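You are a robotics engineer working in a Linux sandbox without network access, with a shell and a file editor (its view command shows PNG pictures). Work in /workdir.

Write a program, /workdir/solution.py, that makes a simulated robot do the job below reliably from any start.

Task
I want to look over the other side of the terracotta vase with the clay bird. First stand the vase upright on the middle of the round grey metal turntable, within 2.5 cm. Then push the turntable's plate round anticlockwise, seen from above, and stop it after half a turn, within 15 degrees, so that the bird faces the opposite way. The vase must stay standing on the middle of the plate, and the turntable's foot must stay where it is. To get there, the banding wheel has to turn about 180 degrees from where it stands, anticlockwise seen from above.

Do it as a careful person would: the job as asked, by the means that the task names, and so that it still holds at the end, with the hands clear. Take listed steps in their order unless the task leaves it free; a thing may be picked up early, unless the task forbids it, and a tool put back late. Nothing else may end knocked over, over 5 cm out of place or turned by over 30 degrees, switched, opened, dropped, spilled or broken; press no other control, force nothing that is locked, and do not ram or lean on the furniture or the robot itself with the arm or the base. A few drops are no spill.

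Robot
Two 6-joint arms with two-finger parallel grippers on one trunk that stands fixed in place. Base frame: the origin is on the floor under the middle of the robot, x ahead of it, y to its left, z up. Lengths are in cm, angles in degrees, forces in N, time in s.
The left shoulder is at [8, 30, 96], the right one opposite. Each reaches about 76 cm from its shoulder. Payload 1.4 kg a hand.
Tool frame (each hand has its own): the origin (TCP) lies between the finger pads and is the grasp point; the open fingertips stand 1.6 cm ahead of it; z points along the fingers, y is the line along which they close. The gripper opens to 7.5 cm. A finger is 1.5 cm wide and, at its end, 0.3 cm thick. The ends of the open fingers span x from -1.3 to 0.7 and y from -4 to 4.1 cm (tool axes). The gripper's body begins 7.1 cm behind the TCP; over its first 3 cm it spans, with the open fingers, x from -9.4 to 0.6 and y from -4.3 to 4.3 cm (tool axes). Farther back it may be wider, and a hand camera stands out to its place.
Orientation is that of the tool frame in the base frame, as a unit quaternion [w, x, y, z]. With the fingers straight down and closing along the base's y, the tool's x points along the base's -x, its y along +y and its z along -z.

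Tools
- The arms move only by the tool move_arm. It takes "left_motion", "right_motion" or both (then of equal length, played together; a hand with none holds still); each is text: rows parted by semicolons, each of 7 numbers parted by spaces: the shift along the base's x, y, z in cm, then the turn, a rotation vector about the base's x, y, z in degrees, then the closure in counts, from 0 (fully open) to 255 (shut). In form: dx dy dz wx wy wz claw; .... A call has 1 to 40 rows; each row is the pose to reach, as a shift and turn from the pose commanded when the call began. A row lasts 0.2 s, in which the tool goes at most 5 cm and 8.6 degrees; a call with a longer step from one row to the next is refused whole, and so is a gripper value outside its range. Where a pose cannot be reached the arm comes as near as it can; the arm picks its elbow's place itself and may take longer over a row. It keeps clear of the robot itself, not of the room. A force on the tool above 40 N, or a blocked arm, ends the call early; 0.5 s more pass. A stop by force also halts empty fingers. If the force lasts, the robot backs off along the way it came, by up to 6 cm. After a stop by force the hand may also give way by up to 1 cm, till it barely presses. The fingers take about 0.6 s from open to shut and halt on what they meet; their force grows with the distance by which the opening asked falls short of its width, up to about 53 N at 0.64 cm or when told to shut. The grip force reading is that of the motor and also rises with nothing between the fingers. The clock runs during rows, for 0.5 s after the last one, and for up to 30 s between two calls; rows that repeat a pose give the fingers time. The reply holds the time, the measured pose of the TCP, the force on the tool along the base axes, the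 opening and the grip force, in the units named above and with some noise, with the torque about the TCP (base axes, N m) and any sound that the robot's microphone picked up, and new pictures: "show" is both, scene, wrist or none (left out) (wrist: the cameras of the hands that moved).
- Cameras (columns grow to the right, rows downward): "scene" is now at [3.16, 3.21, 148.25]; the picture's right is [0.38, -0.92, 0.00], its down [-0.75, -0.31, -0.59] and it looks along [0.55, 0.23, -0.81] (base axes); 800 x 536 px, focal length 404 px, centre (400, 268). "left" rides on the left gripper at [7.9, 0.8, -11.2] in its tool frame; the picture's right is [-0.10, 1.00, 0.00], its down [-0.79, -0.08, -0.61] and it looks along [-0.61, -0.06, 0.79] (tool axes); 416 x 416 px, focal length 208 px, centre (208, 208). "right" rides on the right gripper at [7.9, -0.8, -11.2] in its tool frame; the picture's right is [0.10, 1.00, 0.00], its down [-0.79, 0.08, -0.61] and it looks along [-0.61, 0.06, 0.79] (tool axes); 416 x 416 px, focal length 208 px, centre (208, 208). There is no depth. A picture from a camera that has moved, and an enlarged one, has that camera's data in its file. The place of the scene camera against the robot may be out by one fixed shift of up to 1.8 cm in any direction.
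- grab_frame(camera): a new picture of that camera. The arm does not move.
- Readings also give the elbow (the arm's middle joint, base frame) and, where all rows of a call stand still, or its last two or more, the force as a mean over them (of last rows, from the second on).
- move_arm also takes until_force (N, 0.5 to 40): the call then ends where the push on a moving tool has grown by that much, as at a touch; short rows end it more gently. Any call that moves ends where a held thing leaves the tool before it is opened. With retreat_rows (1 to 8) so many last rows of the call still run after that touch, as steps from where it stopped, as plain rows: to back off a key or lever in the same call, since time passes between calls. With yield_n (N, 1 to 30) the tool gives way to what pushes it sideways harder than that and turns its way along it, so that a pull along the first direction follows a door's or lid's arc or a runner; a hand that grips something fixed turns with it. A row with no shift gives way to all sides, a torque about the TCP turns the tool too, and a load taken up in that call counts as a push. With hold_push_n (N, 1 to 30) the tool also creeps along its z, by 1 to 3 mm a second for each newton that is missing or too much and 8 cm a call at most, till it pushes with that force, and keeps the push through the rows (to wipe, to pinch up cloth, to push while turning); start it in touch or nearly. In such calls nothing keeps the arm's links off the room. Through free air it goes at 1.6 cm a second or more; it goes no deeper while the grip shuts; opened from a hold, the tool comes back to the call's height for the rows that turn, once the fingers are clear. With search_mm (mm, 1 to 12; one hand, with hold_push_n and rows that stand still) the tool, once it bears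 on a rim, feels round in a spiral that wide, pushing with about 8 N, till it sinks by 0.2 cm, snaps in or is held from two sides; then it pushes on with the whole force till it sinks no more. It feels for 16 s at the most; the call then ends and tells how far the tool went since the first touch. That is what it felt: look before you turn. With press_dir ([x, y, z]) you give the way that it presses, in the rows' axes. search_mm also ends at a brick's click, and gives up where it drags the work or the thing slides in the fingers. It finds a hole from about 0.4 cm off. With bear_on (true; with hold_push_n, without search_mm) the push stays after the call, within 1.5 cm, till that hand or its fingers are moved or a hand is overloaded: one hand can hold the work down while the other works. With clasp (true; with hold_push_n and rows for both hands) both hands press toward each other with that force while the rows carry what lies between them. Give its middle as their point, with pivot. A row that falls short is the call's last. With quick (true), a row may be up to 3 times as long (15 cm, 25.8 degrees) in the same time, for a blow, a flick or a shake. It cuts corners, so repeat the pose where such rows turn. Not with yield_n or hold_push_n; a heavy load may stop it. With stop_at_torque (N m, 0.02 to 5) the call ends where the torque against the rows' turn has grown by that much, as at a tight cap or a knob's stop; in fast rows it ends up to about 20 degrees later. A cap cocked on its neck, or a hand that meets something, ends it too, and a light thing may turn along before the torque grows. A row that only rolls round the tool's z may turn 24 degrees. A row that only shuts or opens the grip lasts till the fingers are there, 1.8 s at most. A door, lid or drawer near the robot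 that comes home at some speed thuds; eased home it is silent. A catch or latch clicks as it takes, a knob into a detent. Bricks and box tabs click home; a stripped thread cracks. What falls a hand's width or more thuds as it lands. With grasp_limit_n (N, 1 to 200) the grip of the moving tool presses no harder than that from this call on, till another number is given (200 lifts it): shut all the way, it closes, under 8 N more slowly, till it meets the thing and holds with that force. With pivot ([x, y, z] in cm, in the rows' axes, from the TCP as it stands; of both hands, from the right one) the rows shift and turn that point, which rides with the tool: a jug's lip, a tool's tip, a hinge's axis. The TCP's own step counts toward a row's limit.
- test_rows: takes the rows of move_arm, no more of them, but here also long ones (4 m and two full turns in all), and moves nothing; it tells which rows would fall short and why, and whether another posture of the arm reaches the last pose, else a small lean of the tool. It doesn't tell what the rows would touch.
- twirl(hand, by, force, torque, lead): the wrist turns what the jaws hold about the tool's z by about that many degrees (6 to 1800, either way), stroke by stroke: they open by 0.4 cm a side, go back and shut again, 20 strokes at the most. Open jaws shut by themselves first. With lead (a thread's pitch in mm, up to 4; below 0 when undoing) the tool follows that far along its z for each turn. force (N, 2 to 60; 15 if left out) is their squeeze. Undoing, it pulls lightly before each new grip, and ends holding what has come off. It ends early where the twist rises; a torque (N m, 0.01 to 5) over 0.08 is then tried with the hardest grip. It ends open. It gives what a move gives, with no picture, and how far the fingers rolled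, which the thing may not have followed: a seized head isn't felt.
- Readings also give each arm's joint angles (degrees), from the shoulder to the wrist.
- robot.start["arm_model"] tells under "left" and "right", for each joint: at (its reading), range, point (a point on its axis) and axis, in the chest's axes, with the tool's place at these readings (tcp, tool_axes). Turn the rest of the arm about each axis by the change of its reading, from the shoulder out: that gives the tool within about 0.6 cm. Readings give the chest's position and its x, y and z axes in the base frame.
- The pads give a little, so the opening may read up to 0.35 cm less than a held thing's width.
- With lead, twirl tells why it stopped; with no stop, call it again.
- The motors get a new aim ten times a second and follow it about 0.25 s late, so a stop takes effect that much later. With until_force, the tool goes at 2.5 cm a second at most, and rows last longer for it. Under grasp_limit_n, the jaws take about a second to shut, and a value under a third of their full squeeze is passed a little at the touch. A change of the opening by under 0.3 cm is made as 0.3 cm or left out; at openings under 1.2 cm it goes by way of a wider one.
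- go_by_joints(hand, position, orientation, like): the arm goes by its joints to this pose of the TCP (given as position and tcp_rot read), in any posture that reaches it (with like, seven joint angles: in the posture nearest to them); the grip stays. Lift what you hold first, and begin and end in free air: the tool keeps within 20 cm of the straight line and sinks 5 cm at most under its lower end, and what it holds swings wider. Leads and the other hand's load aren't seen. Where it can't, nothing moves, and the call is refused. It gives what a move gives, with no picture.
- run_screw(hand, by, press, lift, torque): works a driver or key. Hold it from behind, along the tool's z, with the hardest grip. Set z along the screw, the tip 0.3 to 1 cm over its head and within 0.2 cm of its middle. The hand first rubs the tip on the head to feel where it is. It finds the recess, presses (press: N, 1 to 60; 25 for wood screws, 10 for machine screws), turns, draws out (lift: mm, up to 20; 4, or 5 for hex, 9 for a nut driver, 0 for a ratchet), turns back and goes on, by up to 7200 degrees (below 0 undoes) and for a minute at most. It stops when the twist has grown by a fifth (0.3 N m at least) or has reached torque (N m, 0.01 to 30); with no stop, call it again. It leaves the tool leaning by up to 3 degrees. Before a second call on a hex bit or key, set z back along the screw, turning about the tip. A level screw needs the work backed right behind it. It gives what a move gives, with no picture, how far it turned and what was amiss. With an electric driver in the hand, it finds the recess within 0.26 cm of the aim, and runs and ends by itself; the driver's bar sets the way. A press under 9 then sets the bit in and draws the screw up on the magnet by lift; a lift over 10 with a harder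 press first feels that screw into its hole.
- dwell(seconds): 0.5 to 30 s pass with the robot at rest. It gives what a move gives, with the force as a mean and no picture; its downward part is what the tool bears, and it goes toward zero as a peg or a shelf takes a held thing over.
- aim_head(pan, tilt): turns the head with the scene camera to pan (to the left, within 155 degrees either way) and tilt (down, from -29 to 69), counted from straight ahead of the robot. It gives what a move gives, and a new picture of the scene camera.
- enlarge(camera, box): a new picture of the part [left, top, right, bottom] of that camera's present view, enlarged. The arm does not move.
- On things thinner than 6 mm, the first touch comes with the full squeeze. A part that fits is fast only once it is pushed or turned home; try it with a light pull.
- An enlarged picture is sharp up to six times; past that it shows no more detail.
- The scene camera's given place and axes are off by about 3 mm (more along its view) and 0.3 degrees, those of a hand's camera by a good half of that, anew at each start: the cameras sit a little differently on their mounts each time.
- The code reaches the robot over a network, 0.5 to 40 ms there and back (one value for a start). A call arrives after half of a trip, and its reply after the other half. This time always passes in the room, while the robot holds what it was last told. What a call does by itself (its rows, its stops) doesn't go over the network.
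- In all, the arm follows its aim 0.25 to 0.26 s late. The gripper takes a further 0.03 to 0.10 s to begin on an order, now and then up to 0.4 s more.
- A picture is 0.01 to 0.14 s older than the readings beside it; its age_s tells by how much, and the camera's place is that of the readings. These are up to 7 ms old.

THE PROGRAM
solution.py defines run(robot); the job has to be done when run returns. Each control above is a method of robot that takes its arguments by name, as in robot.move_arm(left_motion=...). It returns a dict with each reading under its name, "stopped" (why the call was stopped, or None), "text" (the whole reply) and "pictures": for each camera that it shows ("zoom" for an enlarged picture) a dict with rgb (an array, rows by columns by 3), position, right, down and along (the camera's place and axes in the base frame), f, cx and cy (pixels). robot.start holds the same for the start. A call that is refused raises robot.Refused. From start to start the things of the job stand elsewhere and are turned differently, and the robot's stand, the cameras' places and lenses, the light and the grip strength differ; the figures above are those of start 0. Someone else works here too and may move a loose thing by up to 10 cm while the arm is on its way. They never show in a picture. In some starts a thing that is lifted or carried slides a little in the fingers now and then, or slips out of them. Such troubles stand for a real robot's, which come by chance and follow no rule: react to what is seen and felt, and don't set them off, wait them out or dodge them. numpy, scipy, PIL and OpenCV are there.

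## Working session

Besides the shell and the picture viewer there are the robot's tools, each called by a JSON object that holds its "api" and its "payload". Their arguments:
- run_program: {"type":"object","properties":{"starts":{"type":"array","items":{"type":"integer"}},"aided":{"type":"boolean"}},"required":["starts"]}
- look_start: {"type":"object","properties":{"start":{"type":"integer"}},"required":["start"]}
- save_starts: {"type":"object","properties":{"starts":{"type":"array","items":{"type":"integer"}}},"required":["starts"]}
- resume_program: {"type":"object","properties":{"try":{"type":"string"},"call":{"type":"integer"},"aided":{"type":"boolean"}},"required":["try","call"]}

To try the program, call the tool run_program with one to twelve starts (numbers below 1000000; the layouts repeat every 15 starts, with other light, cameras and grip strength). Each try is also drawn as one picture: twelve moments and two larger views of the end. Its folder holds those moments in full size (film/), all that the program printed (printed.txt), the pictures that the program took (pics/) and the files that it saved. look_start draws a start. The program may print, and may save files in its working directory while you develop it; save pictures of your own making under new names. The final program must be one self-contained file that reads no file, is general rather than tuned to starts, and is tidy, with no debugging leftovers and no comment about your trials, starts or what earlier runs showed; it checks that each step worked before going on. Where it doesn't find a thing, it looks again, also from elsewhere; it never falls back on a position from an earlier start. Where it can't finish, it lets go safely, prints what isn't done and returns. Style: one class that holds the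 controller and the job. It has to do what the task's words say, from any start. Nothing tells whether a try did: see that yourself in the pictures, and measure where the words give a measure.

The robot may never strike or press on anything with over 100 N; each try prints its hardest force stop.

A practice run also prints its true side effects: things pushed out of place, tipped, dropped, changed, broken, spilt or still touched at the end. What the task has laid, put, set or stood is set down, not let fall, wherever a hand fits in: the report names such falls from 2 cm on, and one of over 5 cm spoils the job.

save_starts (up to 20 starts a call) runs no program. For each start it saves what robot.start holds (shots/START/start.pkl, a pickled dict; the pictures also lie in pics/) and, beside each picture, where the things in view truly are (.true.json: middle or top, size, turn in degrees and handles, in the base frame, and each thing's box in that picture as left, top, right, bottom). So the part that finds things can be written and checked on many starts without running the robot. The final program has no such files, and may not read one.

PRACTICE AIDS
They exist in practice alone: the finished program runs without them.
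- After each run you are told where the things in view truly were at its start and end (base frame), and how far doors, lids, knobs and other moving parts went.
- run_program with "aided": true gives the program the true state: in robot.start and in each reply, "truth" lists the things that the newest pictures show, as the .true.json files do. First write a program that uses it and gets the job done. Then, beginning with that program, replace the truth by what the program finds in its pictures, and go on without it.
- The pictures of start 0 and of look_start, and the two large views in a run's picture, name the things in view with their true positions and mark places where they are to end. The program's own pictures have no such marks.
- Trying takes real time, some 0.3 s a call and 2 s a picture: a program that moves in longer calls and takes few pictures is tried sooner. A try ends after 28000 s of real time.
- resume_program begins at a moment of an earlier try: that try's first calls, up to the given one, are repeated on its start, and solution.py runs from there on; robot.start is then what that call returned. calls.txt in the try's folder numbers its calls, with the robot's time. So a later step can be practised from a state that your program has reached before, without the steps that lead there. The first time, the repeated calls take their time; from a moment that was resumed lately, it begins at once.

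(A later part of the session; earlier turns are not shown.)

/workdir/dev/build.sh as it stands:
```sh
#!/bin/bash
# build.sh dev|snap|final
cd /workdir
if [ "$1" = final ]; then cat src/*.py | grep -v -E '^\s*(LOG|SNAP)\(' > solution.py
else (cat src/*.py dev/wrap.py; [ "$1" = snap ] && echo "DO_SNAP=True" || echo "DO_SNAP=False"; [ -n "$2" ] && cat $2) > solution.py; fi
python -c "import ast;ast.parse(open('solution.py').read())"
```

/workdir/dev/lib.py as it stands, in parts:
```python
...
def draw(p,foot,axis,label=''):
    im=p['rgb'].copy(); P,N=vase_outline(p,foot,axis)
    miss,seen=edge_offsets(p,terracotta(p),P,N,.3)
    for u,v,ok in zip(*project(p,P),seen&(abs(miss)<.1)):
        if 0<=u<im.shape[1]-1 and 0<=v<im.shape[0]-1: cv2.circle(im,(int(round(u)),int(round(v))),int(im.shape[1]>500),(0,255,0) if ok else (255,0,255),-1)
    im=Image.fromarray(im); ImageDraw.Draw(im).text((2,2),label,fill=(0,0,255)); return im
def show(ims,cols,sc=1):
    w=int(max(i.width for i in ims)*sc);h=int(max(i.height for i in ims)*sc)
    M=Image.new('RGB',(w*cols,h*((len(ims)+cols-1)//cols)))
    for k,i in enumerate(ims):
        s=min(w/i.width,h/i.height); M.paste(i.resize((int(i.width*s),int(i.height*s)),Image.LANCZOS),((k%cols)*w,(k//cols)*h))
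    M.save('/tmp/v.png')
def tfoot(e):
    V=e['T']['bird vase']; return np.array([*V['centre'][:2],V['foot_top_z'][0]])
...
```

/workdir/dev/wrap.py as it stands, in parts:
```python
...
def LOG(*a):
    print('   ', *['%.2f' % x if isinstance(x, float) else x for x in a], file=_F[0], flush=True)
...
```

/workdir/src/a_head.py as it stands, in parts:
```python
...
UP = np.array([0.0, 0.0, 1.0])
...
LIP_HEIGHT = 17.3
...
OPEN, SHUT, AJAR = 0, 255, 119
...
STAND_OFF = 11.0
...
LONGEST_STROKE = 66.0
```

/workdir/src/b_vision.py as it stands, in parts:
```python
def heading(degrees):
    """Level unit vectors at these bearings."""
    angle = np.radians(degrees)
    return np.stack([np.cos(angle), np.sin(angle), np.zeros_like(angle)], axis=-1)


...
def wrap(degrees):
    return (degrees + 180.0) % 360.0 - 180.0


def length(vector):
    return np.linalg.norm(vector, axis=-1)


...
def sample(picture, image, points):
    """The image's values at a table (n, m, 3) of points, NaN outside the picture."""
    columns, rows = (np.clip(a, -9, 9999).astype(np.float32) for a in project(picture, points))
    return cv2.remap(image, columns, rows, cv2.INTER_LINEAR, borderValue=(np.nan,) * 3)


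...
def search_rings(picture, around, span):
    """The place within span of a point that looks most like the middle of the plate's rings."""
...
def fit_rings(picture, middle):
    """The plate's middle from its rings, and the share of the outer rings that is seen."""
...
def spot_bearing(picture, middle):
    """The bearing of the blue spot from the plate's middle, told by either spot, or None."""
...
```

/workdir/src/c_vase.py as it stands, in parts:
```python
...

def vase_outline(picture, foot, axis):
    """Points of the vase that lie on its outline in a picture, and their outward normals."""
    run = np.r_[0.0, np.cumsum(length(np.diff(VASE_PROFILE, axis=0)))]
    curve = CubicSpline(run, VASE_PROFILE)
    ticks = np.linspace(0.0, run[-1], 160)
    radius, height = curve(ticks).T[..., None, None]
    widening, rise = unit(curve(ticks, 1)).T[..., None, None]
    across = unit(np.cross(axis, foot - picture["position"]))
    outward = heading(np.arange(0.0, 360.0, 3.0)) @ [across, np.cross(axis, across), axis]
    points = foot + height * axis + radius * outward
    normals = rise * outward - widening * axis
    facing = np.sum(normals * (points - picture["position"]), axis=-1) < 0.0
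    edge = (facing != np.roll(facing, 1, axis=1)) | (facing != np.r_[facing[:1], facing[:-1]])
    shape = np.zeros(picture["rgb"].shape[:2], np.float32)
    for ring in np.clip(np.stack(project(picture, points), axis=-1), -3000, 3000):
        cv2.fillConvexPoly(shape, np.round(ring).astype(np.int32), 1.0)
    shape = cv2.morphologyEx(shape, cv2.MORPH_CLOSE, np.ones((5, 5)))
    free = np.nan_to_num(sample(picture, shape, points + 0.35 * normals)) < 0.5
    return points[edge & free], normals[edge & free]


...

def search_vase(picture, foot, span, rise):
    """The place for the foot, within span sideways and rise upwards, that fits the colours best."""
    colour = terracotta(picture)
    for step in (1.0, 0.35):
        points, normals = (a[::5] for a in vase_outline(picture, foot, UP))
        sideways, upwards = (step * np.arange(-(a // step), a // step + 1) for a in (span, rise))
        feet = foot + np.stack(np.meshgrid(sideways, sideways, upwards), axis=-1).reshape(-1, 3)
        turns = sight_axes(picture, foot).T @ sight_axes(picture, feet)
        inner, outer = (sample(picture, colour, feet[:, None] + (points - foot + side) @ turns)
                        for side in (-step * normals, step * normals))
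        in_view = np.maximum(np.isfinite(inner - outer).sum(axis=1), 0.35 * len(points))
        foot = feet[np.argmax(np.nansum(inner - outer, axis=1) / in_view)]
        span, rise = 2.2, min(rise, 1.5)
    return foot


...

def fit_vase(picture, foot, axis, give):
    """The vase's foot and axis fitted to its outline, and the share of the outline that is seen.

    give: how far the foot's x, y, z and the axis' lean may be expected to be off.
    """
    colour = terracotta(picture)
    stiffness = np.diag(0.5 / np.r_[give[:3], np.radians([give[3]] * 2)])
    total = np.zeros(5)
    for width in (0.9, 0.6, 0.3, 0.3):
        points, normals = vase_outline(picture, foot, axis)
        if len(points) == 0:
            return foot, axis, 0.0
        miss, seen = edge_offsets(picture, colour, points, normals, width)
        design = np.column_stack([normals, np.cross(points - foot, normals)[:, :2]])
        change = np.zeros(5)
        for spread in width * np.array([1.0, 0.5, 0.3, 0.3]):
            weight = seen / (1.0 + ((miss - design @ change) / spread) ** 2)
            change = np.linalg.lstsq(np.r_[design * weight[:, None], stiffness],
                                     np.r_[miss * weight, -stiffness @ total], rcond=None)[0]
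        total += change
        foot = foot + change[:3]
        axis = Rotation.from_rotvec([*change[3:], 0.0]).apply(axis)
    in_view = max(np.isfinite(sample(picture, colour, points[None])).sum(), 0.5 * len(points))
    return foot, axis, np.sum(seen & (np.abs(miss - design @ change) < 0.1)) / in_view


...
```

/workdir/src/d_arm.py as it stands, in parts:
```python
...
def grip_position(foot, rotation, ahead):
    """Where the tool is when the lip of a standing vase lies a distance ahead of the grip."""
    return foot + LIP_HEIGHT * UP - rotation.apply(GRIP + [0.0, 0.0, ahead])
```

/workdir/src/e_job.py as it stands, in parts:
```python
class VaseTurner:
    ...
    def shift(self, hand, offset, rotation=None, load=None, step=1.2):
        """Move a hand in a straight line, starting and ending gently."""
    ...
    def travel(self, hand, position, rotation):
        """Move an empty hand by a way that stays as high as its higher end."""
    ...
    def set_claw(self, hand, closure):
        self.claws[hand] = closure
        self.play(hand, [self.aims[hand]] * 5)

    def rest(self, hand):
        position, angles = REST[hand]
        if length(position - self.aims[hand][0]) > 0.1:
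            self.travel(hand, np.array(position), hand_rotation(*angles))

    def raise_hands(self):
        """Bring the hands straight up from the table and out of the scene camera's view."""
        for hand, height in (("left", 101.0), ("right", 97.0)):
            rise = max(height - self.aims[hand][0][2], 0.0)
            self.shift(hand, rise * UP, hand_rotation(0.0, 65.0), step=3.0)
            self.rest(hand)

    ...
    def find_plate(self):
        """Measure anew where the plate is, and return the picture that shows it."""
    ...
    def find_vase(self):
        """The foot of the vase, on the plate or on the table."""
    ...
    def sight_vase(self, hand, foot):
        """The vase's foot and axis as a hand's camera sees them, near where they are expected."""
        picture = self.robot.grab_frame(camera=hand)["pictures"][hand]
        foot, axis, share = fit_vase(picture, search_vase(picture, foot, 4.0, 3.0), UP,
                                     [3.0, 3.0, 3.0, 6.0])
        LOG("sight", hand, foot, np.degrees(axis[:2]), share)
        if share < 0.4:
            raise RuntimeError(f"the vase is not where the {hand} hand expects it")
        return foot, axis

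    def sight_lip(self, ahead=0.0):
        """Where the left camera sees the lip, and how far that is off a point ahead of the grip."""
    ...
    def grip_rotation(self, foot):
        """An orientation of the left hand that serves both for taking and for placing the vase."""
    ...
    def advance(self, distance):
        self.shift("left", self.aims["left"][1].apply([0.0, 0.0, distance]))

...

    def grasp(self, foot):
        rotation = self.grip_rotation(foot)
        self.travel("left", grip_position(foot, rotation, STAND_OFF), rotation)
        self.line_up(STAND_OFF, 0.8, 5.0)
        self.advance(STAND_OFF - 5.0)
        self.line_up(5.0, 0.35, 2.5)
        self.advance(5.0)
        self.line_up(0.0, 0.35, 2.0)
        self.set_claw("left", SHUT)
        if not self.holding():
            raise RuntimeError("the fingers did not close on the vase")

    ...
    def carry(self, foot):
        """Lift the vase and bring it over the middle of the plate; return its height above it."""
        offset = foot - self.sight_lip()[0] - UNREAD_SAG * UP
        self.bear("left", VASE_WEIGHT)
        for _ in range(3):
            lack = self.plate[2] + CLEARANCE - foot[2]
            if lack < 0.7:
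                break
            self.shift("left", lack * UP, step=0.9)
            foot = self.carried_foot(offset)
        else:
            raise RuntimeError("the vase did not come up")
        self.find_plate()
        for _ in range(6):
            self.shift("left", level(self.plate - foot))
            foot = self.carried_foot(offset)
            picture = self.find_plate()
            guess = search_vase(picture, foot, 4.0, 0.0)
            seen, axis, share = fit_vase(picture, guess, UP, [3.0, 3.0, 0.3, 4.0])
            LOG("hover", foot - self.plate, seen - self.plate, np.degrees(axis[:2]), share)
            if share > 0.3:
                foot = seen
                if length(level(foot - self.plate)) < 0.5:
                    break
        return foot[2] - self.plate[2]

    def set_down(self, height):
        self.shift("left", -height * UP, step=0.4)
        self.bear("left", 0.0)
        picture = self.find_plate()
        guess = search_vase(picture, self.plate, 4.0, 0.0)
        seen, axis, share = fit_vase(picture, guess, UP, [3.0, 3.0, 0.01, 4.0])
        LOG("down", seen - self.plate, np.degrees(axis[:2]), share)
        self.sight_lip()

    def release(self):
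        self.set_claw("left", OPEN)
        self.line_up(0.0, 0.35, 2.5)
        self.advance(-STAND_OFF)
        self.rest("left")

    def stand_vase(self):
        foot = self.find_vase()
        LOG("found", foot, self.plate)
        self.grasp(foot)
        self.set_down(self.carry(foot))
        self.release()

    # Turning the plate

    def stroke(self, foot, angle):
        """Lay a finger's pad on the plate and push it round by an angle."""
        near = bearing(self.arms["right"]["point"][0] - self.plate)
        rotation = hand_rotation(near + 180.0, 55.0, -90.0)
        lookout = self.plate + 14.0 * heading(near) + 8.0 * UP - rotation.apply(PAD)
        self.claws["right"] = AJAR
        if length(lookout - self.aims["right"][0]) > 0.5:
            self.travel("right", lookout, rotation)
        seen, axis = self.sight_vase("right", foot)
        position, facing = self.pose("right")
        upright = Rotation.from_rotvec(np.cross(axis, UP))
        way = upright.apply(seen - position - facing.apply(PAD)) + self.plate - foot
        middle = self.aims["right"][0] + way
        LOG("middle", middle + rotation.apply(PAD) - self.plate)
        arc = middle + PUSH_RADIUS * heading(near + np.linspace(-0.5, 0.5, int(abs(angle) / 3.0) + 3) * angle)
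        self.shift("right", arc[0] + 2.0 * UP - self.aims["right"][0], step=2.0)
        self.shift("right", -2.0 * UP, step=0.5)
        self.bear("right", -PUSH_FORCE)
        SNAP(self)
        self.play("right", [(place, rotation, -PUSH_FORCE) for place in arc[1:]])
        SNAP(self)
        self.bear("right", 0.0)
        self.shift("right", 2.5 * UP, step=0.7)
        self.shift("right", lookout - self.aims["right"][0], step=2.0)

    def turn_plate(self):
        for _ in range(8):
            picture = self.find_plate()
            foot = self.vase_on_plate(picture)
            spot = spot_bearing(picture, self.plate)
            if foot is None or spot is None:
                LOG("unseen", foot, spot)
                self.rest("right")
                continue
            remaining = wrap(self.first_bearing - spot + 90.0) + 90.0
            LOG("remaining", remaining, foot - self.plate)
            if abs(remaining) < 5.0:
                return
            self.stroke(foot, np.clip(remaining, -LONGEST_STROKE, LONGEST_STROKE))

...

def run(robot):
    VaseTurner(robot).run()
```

View /tmp/v2.png

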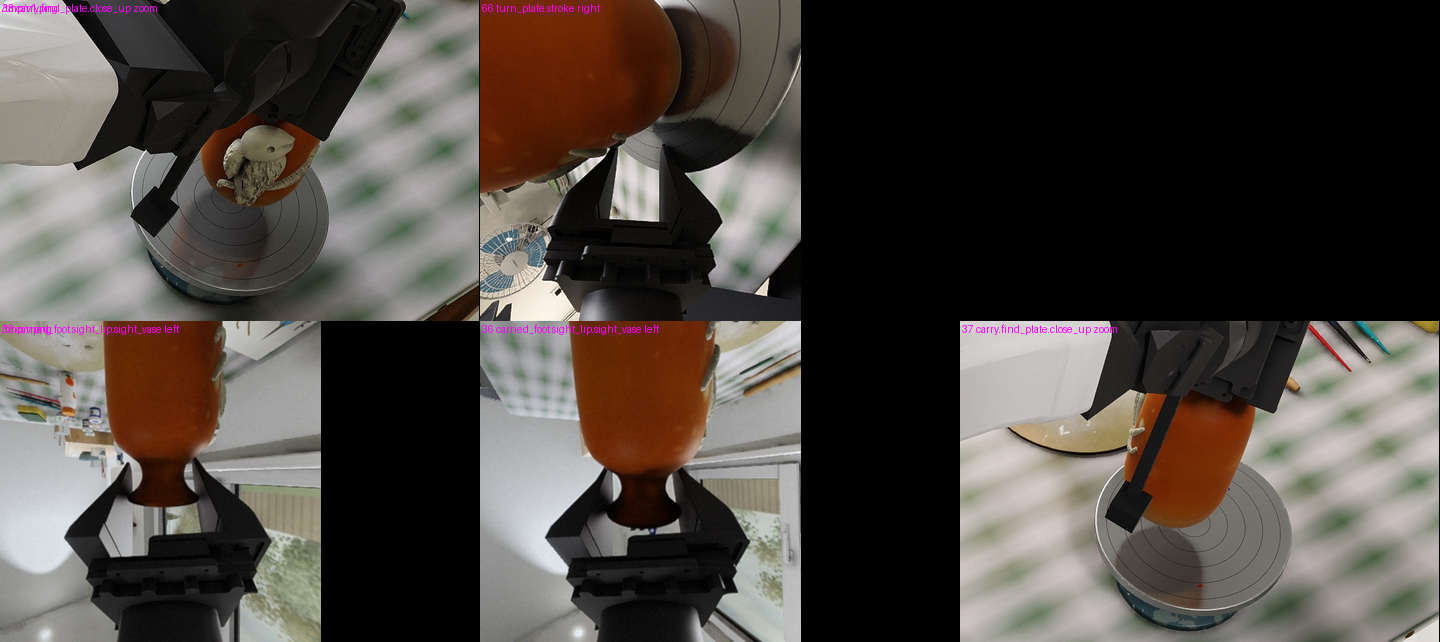

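```bash
cd /workdir && cat > dev/t_right.py <<'E'
exec(open('dev/lib.py').read())
L=pickle.load(open('runs/009_start26/log.pkl','rb')); ims=[]
for i in (61,74,87):
    e=L[i]; p=e['pictures']['right']; F=tfoot(e); W=np.array(e['T']['banding wheel plate']['top'])
    f=search_vase(p,F,4,3); f1,a,sh=fit_vase(p,f,UP,[3,3,3,6]); m=search_rings(p,W,5); m2,s2=fit_rings(p,m)
    print(f-F,f1-F,sh,m-W,m2-W,s2); ims.append(draw(p,f1,a))
show(ims,3,1.2)
E
python dev/t_right.py
```

```text
[3.75 3.05 0.7 ] [3.52 2.77 0.72] 0.40562248995983935 [-0.63 -0.48  1.95] [-0.62 -0.5   1.95] 0.2
[0.75 1.4  0.65] [0.26 1.07 0.58] 0.8423236514522822 [-0.73 -0.45  2.08] [-0.7  -0.32  1.96] 0.25
[0.35 2.65 0.  ] [-0.02  1.72  0.06] 0.43243243243243246 [-0.45  0.31  1.34] [-0.48  0.19  1.42] 0.20277777777777778
```

View /tmp/v.png

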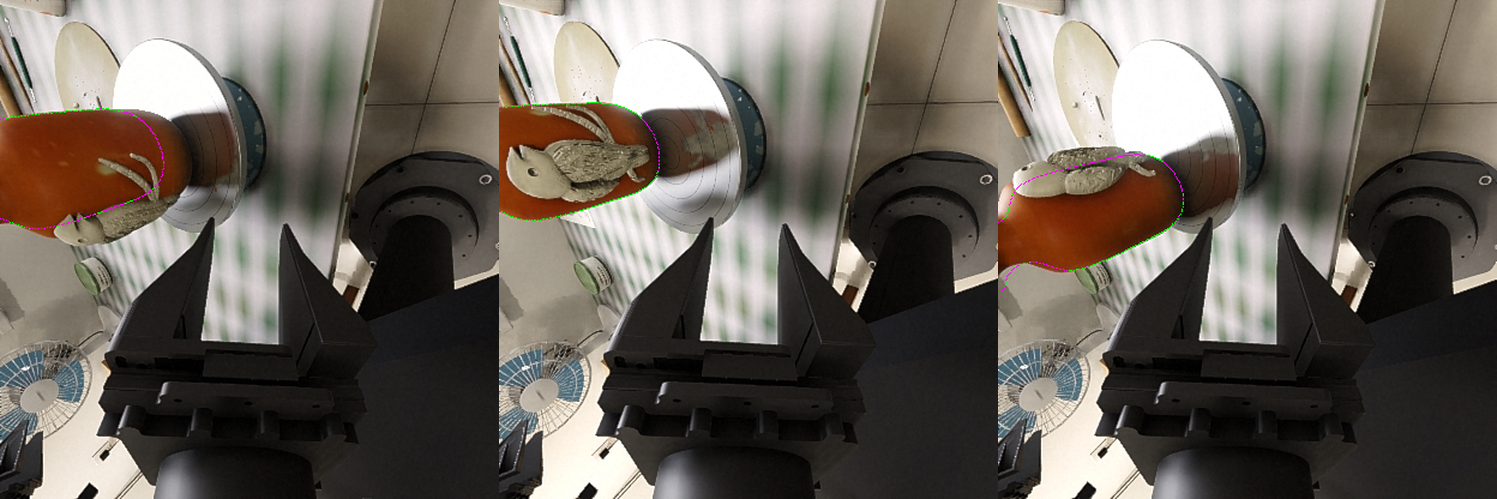

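```bash
cd /workdir && python - <<'E'
s=open('src/c_vase.py').read()
s=s.replace('''def vase_outline(picture, foot, axis):
    """Points of the vase that lie on its outline in a picture, and their outward normals."""''','''def vase_outline(picture, foot, axis, top=np.inf):
    """Points of the vase's outline in a picture, up to a height, and their outward normals."""''')
s=s.replace('''    free = np.nan_to_num(sample(picture, shape, points + 0.35 * normals)) < 0.5
    return points[edge & free], normals[edge & free]''','''    edge &= np.nan_to_num(sample(picture, shape, points + 0.35 * normals)) < 0.5
    edge &= height[..., 0] < top
    return points[edge], normals[edge]''')
s=s.replace('def search_vase(picture, foot, span, rise):','def search_vase(picture, foot, span, rise, top=np.inf):').replace('vase_outline(picture, foot, UP))','vase_outline(picture, foot, UP, top))')
s=s.replace('def fit_vase(picture, foot, axis, give):','def fit_vase(picture, foot, axis, give, top=np.inf):').replace('= vase_outline(picture, foot, axis)\n','= vase_outline(picture, foot, axis, top)\n')
s+='''def nearby_vase(picture, foot):
    """The best fit of the vase in a hand camera's picture, begun from several distances."""
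    eye = picture["position"]
    sight = search_vase(picture, foot, 4.0, 3.0) + LIP_HEIGHT * UP - eye
    feet = [eye + scale * sight - LIP_HEIGHT * UP for scale in (0.85, 0.9, 0.95, 1.0, 1.06)]
    return max((fit_vase(picture, start, UP, [3.0, 3.0, 3.0, 8.0]) for start in feet),
               key=lambda fit: fit[2])


'''
open('src/c_vase.py','w').write(s)

s=open('src/e_job.py').read()
s=s.replace('''        foot, axis, share = fit_vase(picture, search_vase(picture, foot, 4.0, 3.0), UP,
                                     [3.0, 3.0, 3.0, 6.0])
''','''        foot, axis, share = nearby_vase(picture, foot)
''')
s=s.replace('''            guess = search_vase(picture, foot, 4.0, 0.0)
            seen, axis, share = fit_vase(picture, guess, UP, [3.0, 3.0, 0.3, 4.0])''','''            guess = search_vase(picture, foot, 4.0, 0.0, 11.0)
            seen, axis, share = fit_vase(picture, guess, UP, [3.0, 3.0, 0.3, 8.0], 11.0)''').replace('< 0.5:\n                    break','< 0.7:\n                    break')
s=s.replace('''        guess = search_vase(picture, self.plate, 4.0, 0.0)
        seen, axis, share = fit_vase(picture, guess, UP, [3.0, 3.0, 0.01, 4.0])''','''        guess = search_vase(picture, self.plate, 4.0, 0.0, 11.0)
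        seen, axis, share = fit_vase(picture, guess, UP, [3.0, 3.0, 0.01, 8.0], 11.0)''')
a=s.index('    def release(self):'); b=s.index('    # Turning the plate')
s=s[:a]+'''    def release(self):
        """Open the fingers and centre them on the lip, so that they leave without brushing it."""
        self.set_claw("left", OPEN)
        across = self.aims["left"][1].apply([0.0, 1.0, 0.0])
        for _ in range(4):
            error = self.sight_lip()[1] @ across
            if abs(error) < 0.3:
                break
            self.shift("left", error * across)

    def stand_vase(self, foot):
        self.rest("right")
        rotation = self.grip_rotation(foot)
        self.travel("left", grip_position(foot, rotation, STAND_OFF), rotation)
        try:
            self.grasp()
            self.set_down(self.carry(foot))
            self.release()
        finally:
            self.set_claw("left", OPEN)
            self.advance(-STAND_OFF)
            self.rest("left")

'''+s[b:]
s=s.replace('''    def grasp(self, foot):
        rotation = self.grip_rotation(foot)
        self.travel("left", grip_position(foot, rotation, STAND_OFF), rotation)
''','''    def grasp(self):
''')
s=s.replace("14.0 * heading(near) + 8.0 * UP","13.0 * heading(near) + 14.0 * UP")
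s=s.replace('''        self.shift("right", arc[0] + 2.0 * UP - self.aims["right"][0], step=2.0)
        self.shift("right", -2.0 * UP, step=0.5)''','''        self.shift("right", arc[0] + 2.5 * UP - self.aims["right"][0], step=2.0)
        self.shift("right", -2.5 * UP, step=0.5)''')
a=s.index('    def turn_plate(self):'); b=s.index('def run(robot):')
s=s[:a]+'''    def remaining_turn(self):
        spot = spot_bearing(self.find_plate(), self.plate)
        if spot is None:
            LOG("no spot")
            self.rest("right")
            spot = spot_bearing(self.find_plate(), self.plate)
        return wrap(self.first_bearing - spot + 90.0) + 90.0

    def run(self):
        self.raise_hands()
        self.first_bearing = spot_bearing(self.find_plate(), self.plate)
        setbacks = 0
        for _ in range(12):
            try:
                foot = self.find_vase()
                LOG("found", foot - self.plate, self.plate)
                if length(foot - self.plate) > 1.8:
                    self.stand_vase(foot)
                    continue
                remaining = self.remaining_turn()
                LOG("remaining", remaining)
                if abs(remaining) < 5.0:
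                    break
                self.stroke(foot, np.clip(remaining, -LONGEST_STROKE, LONGEST_STROKE))
            except RuntimeError as trouble:
                print(trouble)
                LOG("SETBACK", trouble)
                setbacks += 1
                if setbacks > 3:
                    break
        self.rest("right")


'''+s[b:]
open('src/e_job.py','w').write(s)
E
dev/build.sh snap
```

```text
(no output)
```

{"api": "run_program", "payload": {"starts": [20,26,29,31,34,37,39,42], "aided": true}}

```text
start 20: the program ran to its end; ended at 131 s after 108 calls; force stops 0; side effects: none; picture: runs/010_start20/film.png
truly, at the start (base frame, cm): bird vase middle [38.6, 26.3, 85.2], turned 46.0 degrees; banding wheel plate top [44.6, 2.9, 84.8], turned -42.0 degrees; banding wheel middle [44.6, 2.9, 84.1], turned to -0.0 degrees (shut 0.0, open 360.0); round rolling board middle [65.3, 20.0, 76.8], turned -42.0 degrees; small clay lump middle [69.0, 23.3, 77.3]; clay ball middle [30.2, 40.0, 77.7]; banding wheel stand middle [44.6, 2.9, 79.4], turned -42.0 degrees; talc bottle cap middle [76.3, 11.9, 85.9], turned -42.0 degrees; talc bottle middle [76.3, 11.9, 81.4], turned -42.0 degrees; kingfisher sketch middle [69.1, 54.2, 76.6], its own corners [[56.9, 50.2, 76.5], [68.7, 41.3, 76.6], [81.3, 58.1, 76.5], [69.5, 67.0, 76.6]], 100% lying open; clay tub lid middle [49.1, 63.4, 81.6], turned -32.0 degrees; clay tub middle [49.1, 63.4, 79.1], turned -32.0 degrees; ball stylus middle [85.3, 30.2, 77.0], turned -49.0 degrees; right table drawer middle [68.2, -15.7, 68.1], slid to 0.0 (shut 0.0, open 25.0); modelling stick middle [87.7, 34.7, 77.0], turned -37.0 degrees; needle tool middle [76.4, 1.8, 77.1], turned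 54.0 degrees
truly, at the end (base frame, cm): bird vase middle [44.0, 3.6, 93.5], turned -132.0 degrees; banding wheel plate top [44.6, 2.9, 84.8], turned 140.0 degrees; banding wheel middle [44.6, 2.9, 84.1], turned to 182.1 degrees (shut 0.0, open 360.0); clay ball middle [30.2, 40.0, 77.7]; clay tub lid middle [49.1, 63.4, 81.6], turned -32.0 degrees; clay tub middle [49.1, 63.4, 79.1], turned -32.0 degrees; fan rotor middle [31.5, 82.7, 103.0], turned to 0.0 degrees (shut 0.0, open 180.0); left table drawer middle [16.1, 31.1, 68.1], slid to 0.0 (shut 0.0, open 25.0); small round clay cutter middle [4.5, 63.1, 77.5], turned -42.0 degrees; banding wheel stand middle [44.6, 2.9, 79.4], turned -42.0 degrees; clay pellet middle [62.1, 22.8, 77.2], turned -22.0 degrees
truly, parts that move: banding wheel turns from 0 (shut) to 360 (open) degrees: -0 at the start, -9.2 to 187 on the way, 182.1 at the end; right table drawer slides from 0 (shut) to 250 (open) mm: 0 at the start, 0 to 0 on the way, 0 at the end; fan rotor turns from 0 (shut) to 180 (open) degrees: 0 at the start, 0 to 0 on the way, 0 at the end; left table drawer slides from 0 (shut) to 250 (open) mm: 0 at the start, 0 to 0 on the way, 0 at the end

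start 26: the program ran to its end; ended at 122 s after 99 calls; force stops 0; side effects: none; picture: runs/010_start26/film.png
truly, at the start (base frame, cm): bird vase middle [53.4, 15.2, 83.8], turned -61.0 degrees; banding wheel plate top [42.9, -10.2, 83.3], turned -51.0 degrees; banding wheel middle [42.9, -10.2, 82.7], turned to -0.0 degrees (shut 0.0, open 360.0); clay ball middle [34.6, 28.8, 76.3]; banding wheel stand middle [42.9, -10.2, 78.0], turned -51.0 degrees; clay tub lid middle [57.0, 48.8, 80.2], turned -41.0 degrees; clay tub middle [57.0, 48.8, 77.7], turned -41.0 degrees; fan rotor middle [42.7, 70.7, 101.6], turned to 0.0 degrees (shut 0.0, open 180.0)
truly, at the end (base frame, cm): bird vase middle [43.1, -9.6, 92.0], turned 117.0 degrees; banding wheel plate top [42.9, -10.2, 83.3], turned 129.0 degrees; banding wheel middle [42.9, -10.2, 82.7], turned to 179.8 degrees (shut 0.0, open 360.0); fan rotor middle [42.7, 70.7, 101.6], turned to 0.0 degrees (shut 0.0, open 180.0); clay ball middle [34.6, 28.8, 76.3]; banding wheel stand middle [42.9, -10.2, 78.0], turned -51.0 degrees; clay tub lid middle [57.0, 48.8, 80.2], turned -41.0 degrees; desk fan speed dial middle [41.4, 68.1, 79.8], turned to 0.0 degrees (shut 0.0, open 120.0); small round clay cutter middle [12.9, 55.6, 76.1], turned -51.0 degrees; clay tub middle [57.0, 48.8, 77.7], turned -41.0 degrees; large round clay cutter middle [19.9, 64.5, 76.1], turned -51.0 degrees; desk fan middle [44.6, 74.4, 95.0], turned -27.0 degrees; right table drawer middle [63.3, -32.3, 66.7], slid to 0.0 (shut 0.0, open 25.0)
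truly, parts that move: banding wheel turns from 0 (shut) to 360 (open) degrees: -0 at the start, -0.6 to 179.8 on the way, 179.8 at the end; fan rotor turns from 0 (shut) to 180 (open) degrees: 0 at the start, 0 to 0 on the way, 0 at the end; right table drawer slides from 0 (shut) to 250 (open) mm: 0 at the start, 0 to 0 on the way, 0 at the end; desk fan speed dial turns from 0 (shut) to 120 (open) degrees: 0 at the start, 0 to 0 on the way, 0 at the end

start 29: the program ran to its end; ended at 135 s after 115 calls; force stops 0; side effects: none; picture: runs/010_start29/film.png
truly, at the start (base frame, cm): bird vase middle [61.6, 32.5, 84.4], turned 174.0 degrees; banding wheel plate top [47.9, -3.5, 83.9], turned -51.0 degrees; banding wheel middle [47.9, -3.5, 83.2], turned to -0.0 degrees (shut 0.0, open 360.0); clay ball middle [39.6, 35.4, 76.9]; banding wheel stand middle [47.9, -3.5, 78.5], turned -51.0 degrees; clay tub lid middle [62.0, 55.4, 80.8], turned -41.0 degrees; clay tub middle [62.0, 55.4, 78.3], turned -41.0 degrees; right table drawer middle [68.2, -25.7, 67.2], slid to 0.0 (shut 0.0, open 25.0); rolled clay beak middle [69.3, 8.1, 76.4]; round rolling board middle [71.1, 9.9, 75.9], turned -51.0 degrees; small round clay cutter middle [18.0, 62.3, 76.6], turned -51.0 degrees; needle tool middle [79.1, -9.8, 76.2], turned 45.0 degrees; kingfisher sketch middle [80.3, 43.1, 75.7], its own corners [[67.6, 41.2, 75.7], [77.8, 30.5, 75.7], [93.0, 45.1, 75.7], [82.7, 55.7, 75.7]], 100% lying open
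truly, at the end (base frame, cm): bird vase middle [47.6, -3.9, 92.6], turned -17.0 degrees; banding wheel plate top [47.9, -3.5, 83.9], turned 125.0 degrees; banding wheel middle [47.9, -3.5, 83.2], turned to 176.5 degrees (shut 0.0, open 360.0); clay ball middle [39.6, 35.4, 76.9]; small round clay cutter middle [18.0, 62.3, 76.6], turned -51.0 degrees; clay tub lid middle [62.0, 55.4, 80.8], turned -41.0 degrees; left table drawer middle [24.3, 28.8, 67.2], slid to 0.0 (shut 0.0, open 25.0); fan rotor middle [47.8, 77.3, 102.2], turned to 0.0 degrees (shut 0.0, open 180.0); banding wheel stand middle [47.9, -3.5, 78.5], turned -51.0 degrees; clay tub middle [62.0, 55.4, 78.3], turned -41.0 degrees; large round clay cutter middle [25.0, 71.1, 76.6], turned -51.0 degrees
truly, parts that move: banding wheel turns from 0 (shut) to 360 (open) degrees: -0 at the start, -13.4 to 176.5 on the way, 176.5 at the end; right table drawer slides from 0 (shut) to 250 (open) mm: 0 at the start, 0 to 0 on the way, 0 at the end; fan rotor turns from 0 (shut) to 180 (open) degrees: 0 at the start, 0 to 0 on the way, 0 at the end; left table drawer slides from 0 (shut) to 250 (open) mm: 0 at the start, 0 to 0 on the way, 0 at the end

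start 31: the program ran to its end; ended at 130 s after 107 calls; force stops 0; side effects: none; picture: runs/010_start31/film.png
truly, at the start (base frame, cm): bird vase middle [55.4, 35.8, 85.3], turned 166.0 degrees; banding wheel plate top [49.5, -1.8, 84.8], turned -44.0 degrees; banding wheel middle [49.5, -1.8, 84.2], turned to -0.0 degrees (shut 0.0, open 360.0); clay ball middle [36.4, 35.8, 77.8]; desk fan speed dial middle [38.2, 75.7, 81.3], turned to 0.0 degrees (shut 0.0, open 120.0); large round clay cutter middle [17.4, 69.4, 77.6], turned -44.0 degrees; small round clay cutter middle [11.5, 59.7, 77.6], turned -44.0 degrees; clay tub lid middle [56.1, 58.4, 81.7], turned -34.0 degrees; clay tub middle [56.1, 58.4, 79.2], turned -34.0 degrees; desk fan middle [40.6, 82.3, 96.6], turned -20.0 degrees; banding wheel stand middle [49.5, -1.8, 79.5], turned -44.0 degrees; right table drawer middle [72.4, -21.2, 68.2], slid to 0.0 (shut 0.0, open 25.0)
truly, at the end (base frame, cm): bird vase middle [50.3, -2.1, 93.6], turned -7.0 degrees; banding wheel plate top [49.5, -1.8, 84.8], turned 137.0 degrees; banding wheel middle [49.5, -1.8, 84.2], turned to 180.4 degrees (shut 0.0, open 360.0); clay ball middle [36.4, 35.8, 77.8]; fan rotor middle [39.2, 78.4, 103.1], turned to 0.0 degrees (shut 0.0, open 180.0); clay tub lid middle [56.1, 58.4, 81.7], turned -34.0 degrees; small round clay cutter middle [11.5, 59.7, 77.6], turned -44.0 degrees; clay tub middle [56.1, 58.4, 79.2], turned -34.0 degrees; banding wheel stand middle [49.5, -1.8, 79.5], turned -44.0 degrees; left table drawer middle [22.0, 27.3, 68.2], slid to 0.0 (shut 0.0, open 25.0); large round clay cutter middle [17.4, 69.4, 77.6], turned -44.0 degrees
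truly, parts that move: banding wheel turns from 0 (shut) to 360 (open) degrees: -0 at the start, -8.4 to 180.4 on the way, 180.4 at the end; desk fan speed dial turns from 0 (shut) to 120 (open) degrees: 0 at the start, 0 to 0 on the way, 0 at the end; right table drawer slides from 0 (shut) to 250 (open) mm: 0 at the start, 0 to 0 on the way, 0 at the end; fan rotor turns from 0 (shut) to 180 (open) degrees: 0 at the start, 0 to 0 on the way, 0 at the end; left table drawer slides from 0 (shut) to 250 (open) mm: 0 at the start, 0 to 0 on the way, 0 at the end

start 34: the program ran to its end; ended at 117 s after 96 calls; force stops 0; side effects: none; picture: runs/010_start34/film.png
truly, at the start (base frame, cm): bird vase middle [40.4, 24.7, 84.7], turned 133.0 degrees; banding wheel plate top [40.6, -7.6, 84.2], turned -51.0 degrees; banding wheel middle [40.6, -7.6, 83.6], turned to -0.0 degrees (shut 0.0, open 360.0); clay ball middle [32.1, 31.3, 77.2]; clay tub lid middle [54.4, 51.4, 81.1], turned -41.0 degrees; clay tub middle [54.4, 51.4, 78.6], turned -41.0 degrees; banding wheel stand middle [40.6, -7.6, 78.9], turned -51.0 degrees; kingfisher sketch middle [72.7, 39.2, 76.0], its own corners [[60.0, 37.2, 76.0], [70.3, 26.6, 76.1], [85.4, 41.2, 76.0], [75.1, 51.9, 76.0]], 100% lying open; round rolling board middle [63.7, 6.0, 76.3], turned -51.0 degrees; rolled clay beak middle [61.9, 4.1, 76.7]; needle tool middle [71.8, -13.7, 76.6], turned 45.0 degrees; ball stylus middle [85.0, 13.1, 76.5], turned -58.0 degrees; talc bottle cap middle [73.3, -3.6, 85.4], turned -51.0 degrees; fine brush middle [78.2, -19.5, 77.1], turned 39.0 degrees; talc bottle middle [73.3, -3.6, 80.9], turned -51.0 degrees; modelling stick middle [88.1, 17.1, 76.5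], turned -46.0 degrees
truly, at the end (base frame, cm): bird vase middle [41.1, -8.6, 93.0], turned -48.0 degrees; banding wheel middle [40.6, -7.6, 83.6], turned to 179.7 degrees (shut 0.0, open 360.0); clay ball middle [32.1, 31.3, 77.2]; fan rotor middle [40.0, 73.2, 102.5], turned to 0.0 degrees (shut 0.0, open 180.0); banding wheel stand middle [40.6, -7.6, 78.9], turned -51.0 degrees; clay tub lid middle [54.4, 51.4, 81.1], turned -41.0 degrees; clay tub middle [54.4, 51.4, 78.6], turned -41.0 degrees; small round clay cutter middle [10.3, 58.0, 77.0], turned -51.0 degrees; desk fan middle [41.9, 77.0, 96.0], turned -27.0 degrees; right table drawer middle [61.0, -29.6, 67.6], slid to 0.0 (shut 0.0, open 25.0); large round clay cutter middle [17.3, 66.9, 77.0], turned -51.0 degrees
truly, parts that move: banding wheel turns from 0 (shut) to 360 (open) degrees: -0 at the start, -0 to 179.7 on the way, 179.7 at the end; fan rotor turns from 0 (shut) to 180 (open) degrees: 0 at the start, 0 to 0 on the way, 0 at the end; desk fan speed dial turns from 0 (shut) to 120 (open) degrees: 0 at the start, 0 to 0 on the way, 0 at the end; right table drawer slides from 0 (shut) to 250 (open) mm: 0 at the start, 0 to 0 on the way, 0 at the end

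start 37: the program ran to its end; ended at 171 s after 136 calls; force stops 0; side effects: none; picture: runs/010_start37/film.png
truly, at the start (base frame, cm): bird vase middle [41.9, 19.8, 85.6], turned -48.0 degrees; banding wheel plate top [45.9, -1.8, 85.2], turned -41.0 degrees; banding wheel middle [45.9, -1.8, 84.5], turned to -0.0 degrees (shut 0.0, open 360.0); clay ball middle [30.7, 34.9, 78.1]; clay tub lid middle [49.1, 58.7, 82.1], turned -31.0 degrees; banding wheel stand middle [45.9, -1.8, 79.8], turned -41.0 degrees; clay tub middle [49.1, 58.7, 79.5], turned -31.0 degrees; round rolling board middle [66.3, 15.6, 77.2], turned -41.0 degrees; kingfisher sketch middle [69.3, 49.9, 77.0], its own corners [[57.2, 45.7, 77.0], [69.2, 37.1, 77.0], [81.4, 54.2, 77.0], [69.4, 62.8, 77.0]], 100% lying open; right table drawer middle [70.0, -19.9, 68.5], slid to 0.0 (shut 0.0, open 25.0); talc bottle cap middle [77.4, 7.8, 86.3], turned -41.0 degrees; talc bottle middle [77.4, 7.8, 81.8], turned -41.0 degrees
truly, at the end (base frame, cm): bird vase middle [46.0, -1.9, 93.9], turned 133.0 degrees; banding wheel plate top [45.9, -1.8, 85.2], turned 142.0 degrees; banding wheel middle [45.9, -1.8, 84.5], turned to 182.5 degrees (shut 0.0, open 360.0); clay ball middle [30.7, 34.9, 78.1]; clay tub lid middle [49.1, 58.7, 82.1], turned -31.0 degrees; clay tub middle [49.1, 58.7, 79.5], turned -31.0 degrees; fan rotor middle [31.1, 77.6, 103.4], turned to 0.0 degrees (shut 0.0, open 180.0); banding wheel stand middle [45.9, -1.8, 79.8], turned -41.0 degrees; small round clay cutter middle [4.5, 57.4, 77.9], turned -41.0 degrees; left table drawer middle [16.8, 25.7, 68.5], slid to 0.0 (shut 0.0, open 25.0); desk fan middle [32.3, 81.6, 96.9], turned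 -17.0 degrees; large round clay cutter middle [9.8, 67.4, 77.9], turned -41.0 degrees
truly, parts that move: banding wheel turns from 0 (shut) to 360 (open) degrees: -0 at the start, -0 to 182.5 on the way, 182.5 at the end; right table drawer slides from 0 (shut) to 250 (open) mm: 0 at the start, 0 to 0 on the way, 0 at the end; fan rotor turns from 0 (shut) to 180 (open) degrees: 0 at the start, 0 to 0 on the way, 0 at the end; desk fan speed dial turns from 0 (shut) to 120 (open) degrees: 0 at the start, 0 to 0 on the way, 0 at the end; left table drawer slides from 0 (shut) to 250 (open) mm: 0 at the start, 0 to 0 on the way, 0 at the end
the left arm was stopped (stopped in row 7 (left hand): the held thing left the tool; the commanded pose is now the measured one)
the left arm was stopped (stopped in row 8 (left hand): the held thing left the tool; the commanded pose is now the measured one)

start 39: the program ran to its end; ended at 138 s after 112 calls; force stops 0; side effects: none; picture: runs/010_start39/film.png
truly, at the start (base frame, cm): bird vase middle [60.4, 24.1, 85.4], turned 93.0 degrees; banding wheel plate top [51.9, -8.1, 84.9], turned -51.0 degrees; banding wheel middle [51.9, -8.1, 84.3], turned to -0.0 degrees (shut 0.0, open 360.0); clay ball middle [43.4, 30.8, 77.9]; banding wheel stand middle [51.9, -8.1, 79.6], turned -51.0 degrees; clay tub lid middle [65.7, 50.9, 81.8], turned -41.0 degrees; clay tub middle [65.7, 50.9, 79.3], turned -41.0 degrees; small round clay cutter middle [21.6, 57.5, 77.7], turned -51.0 degrees; right table drawer middle [72.3, -30.1, 68.3], slid to 0.0 (shut 0.0, open 25.0); large round clay cutter middle [28.5, 66.4, 77.7], turned -51.0 degrees; round rolling board middle [75.0, 5.5, 76.9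], turned -51.0 degrees
truly, at the end (base frame, cm): bird vase middle [50.9, -7.8, 93.6], turned -106.0 degrees; banding wheel middle [51.9, -8.1, 84.3], turned to 179.0 degrees (shut 0.0, open 360.0); clay ball middle [43.4, 30.8, 77.9]; small round clay cutter middle [21.6, 57.5, 77.7], turned -51.0 degrees; fan rotor middle [51.3, 72.7, 103.2], turned to 0.0 degrees (shut 0.0, open 180.0); banding wheel stand middle [51.9, -8.1, 79.6], turned -51.0 degrees; large round clay cutter middle [28.5, 66.4, 77.7], turned -51.0 degrees; clay tub lid middle [65.7, 50.9, 81.8], turned -41.0 degrees; clay tub middle [65.7, 50.9, 79.3], turned -41.0 degrees; desk fan middle [53.2, 76.5, 96.6], turned -27.0 degrees
truly, parts that move: banding wheel turns from 0 (shut) to 360 (open) degrees: -0 at the start, -0 to 179 on the way, 179 at the end; right table drawer slides from 0 (shut) to 250 (open) mm: 0 at the start, 0 to 0 on the way, 0 at the end; fan rotor turns from 0 (shut) to 180 (open) degrees: 0 at the start, 0 to 0 on the way, 0 at the end; desk fan speed dial turns from 0 (shut) to 120 (open) degrees: 0 at the start, 0 to 0 on the way, 0 at the end

start 42: the program ran to its end; ended at 127 s after 103 calls; force stops 0; side effects: none; picture: runs/010_start42/film.png
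truly, at the start (base frame, cm): bird vase middle [49.1, 27.7, 84.7], turned 23.0 degrees; banding wheel plate top [50.1, 1.6, 84.3], turned -44.0 degrees; banding wheel middle [50.1, 1.6, 83.6], turned to -0.0 degrees (shut 0.0, open 360.0); clay ball middle [37.1, 39.2, 77.2]; banding wheel stand middle [50.1, 1.6, 78.9], turned -44.0 degrees; small round clay cutter middle [12.3, 63.2, 77.0], turned -44.0 degrees; right table drawer middle [73.0, -17.9, 67.6], slid to 0.0 (shut 0.0, open 25.0); clay tub lid middle [56.9, 61.8, 81.2], turned -34.0 degrees; clay tub middle [56.9, 61.8, 78.6], turned -34.0 degrees; rolled clay beak middle [69.9, 15.8, 76.8]; round rolling board middle [71.5, 17.8, 76.3], turned -44.0 degrees
truly, at the end (base frame, cm): bird vase middle [49.6, 1.6, 93.0], turned -157.0 degrees; banding wheel middle [50.1, 1.6, 83.6], turned to 180.2 degrees (shut 0.0, open 360.0); clay ball middle [37.1, 39.2, 77.2]; clay tub lid middle [56.9, 61.8, 81.2], turned -34.0 degrees; left table drawer middle [22.7, 30.8, 67.6], slid to 0.0 (shut 0.0, open 25.0); fan rotor middle [40.0, 81.8, 102.5], turned to 0.0 degrees (shut 0.0, open 180.0); small round clay cutter middle [12.3, 63.2, 77.0], turned -44.0 degrees; clay tub middle [56.9, 61.8, 78.6], turned -34.0 degrees; banding wheel stand middle [50.1, 1.6, 78.9], turned -44.0 degrees; large round clay cutter middle [18.1, 72.8, 77.0], turned -44.0 degrees
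truly, parts that move: banding wheel turns from 0 (shut) to 360 (open) degrees: -0 at the start, -1.3 to 180.3 on the way, 180.2 at the end; right table drawer slides from 0 (shut) to 250 (open) mm: 0 at the start, 0 to 0 on the way, 0 at the end; fan rotor turns from 0 (shut) to 180 (open) degrees: 0 at the start, 0 to 0 on the way, 0 at the end; left table drawer slides from 0 (shut) to 250 (open) mm: 0 at the start, 0 to 0 on the way, 0 at the end
the vase has moved
```

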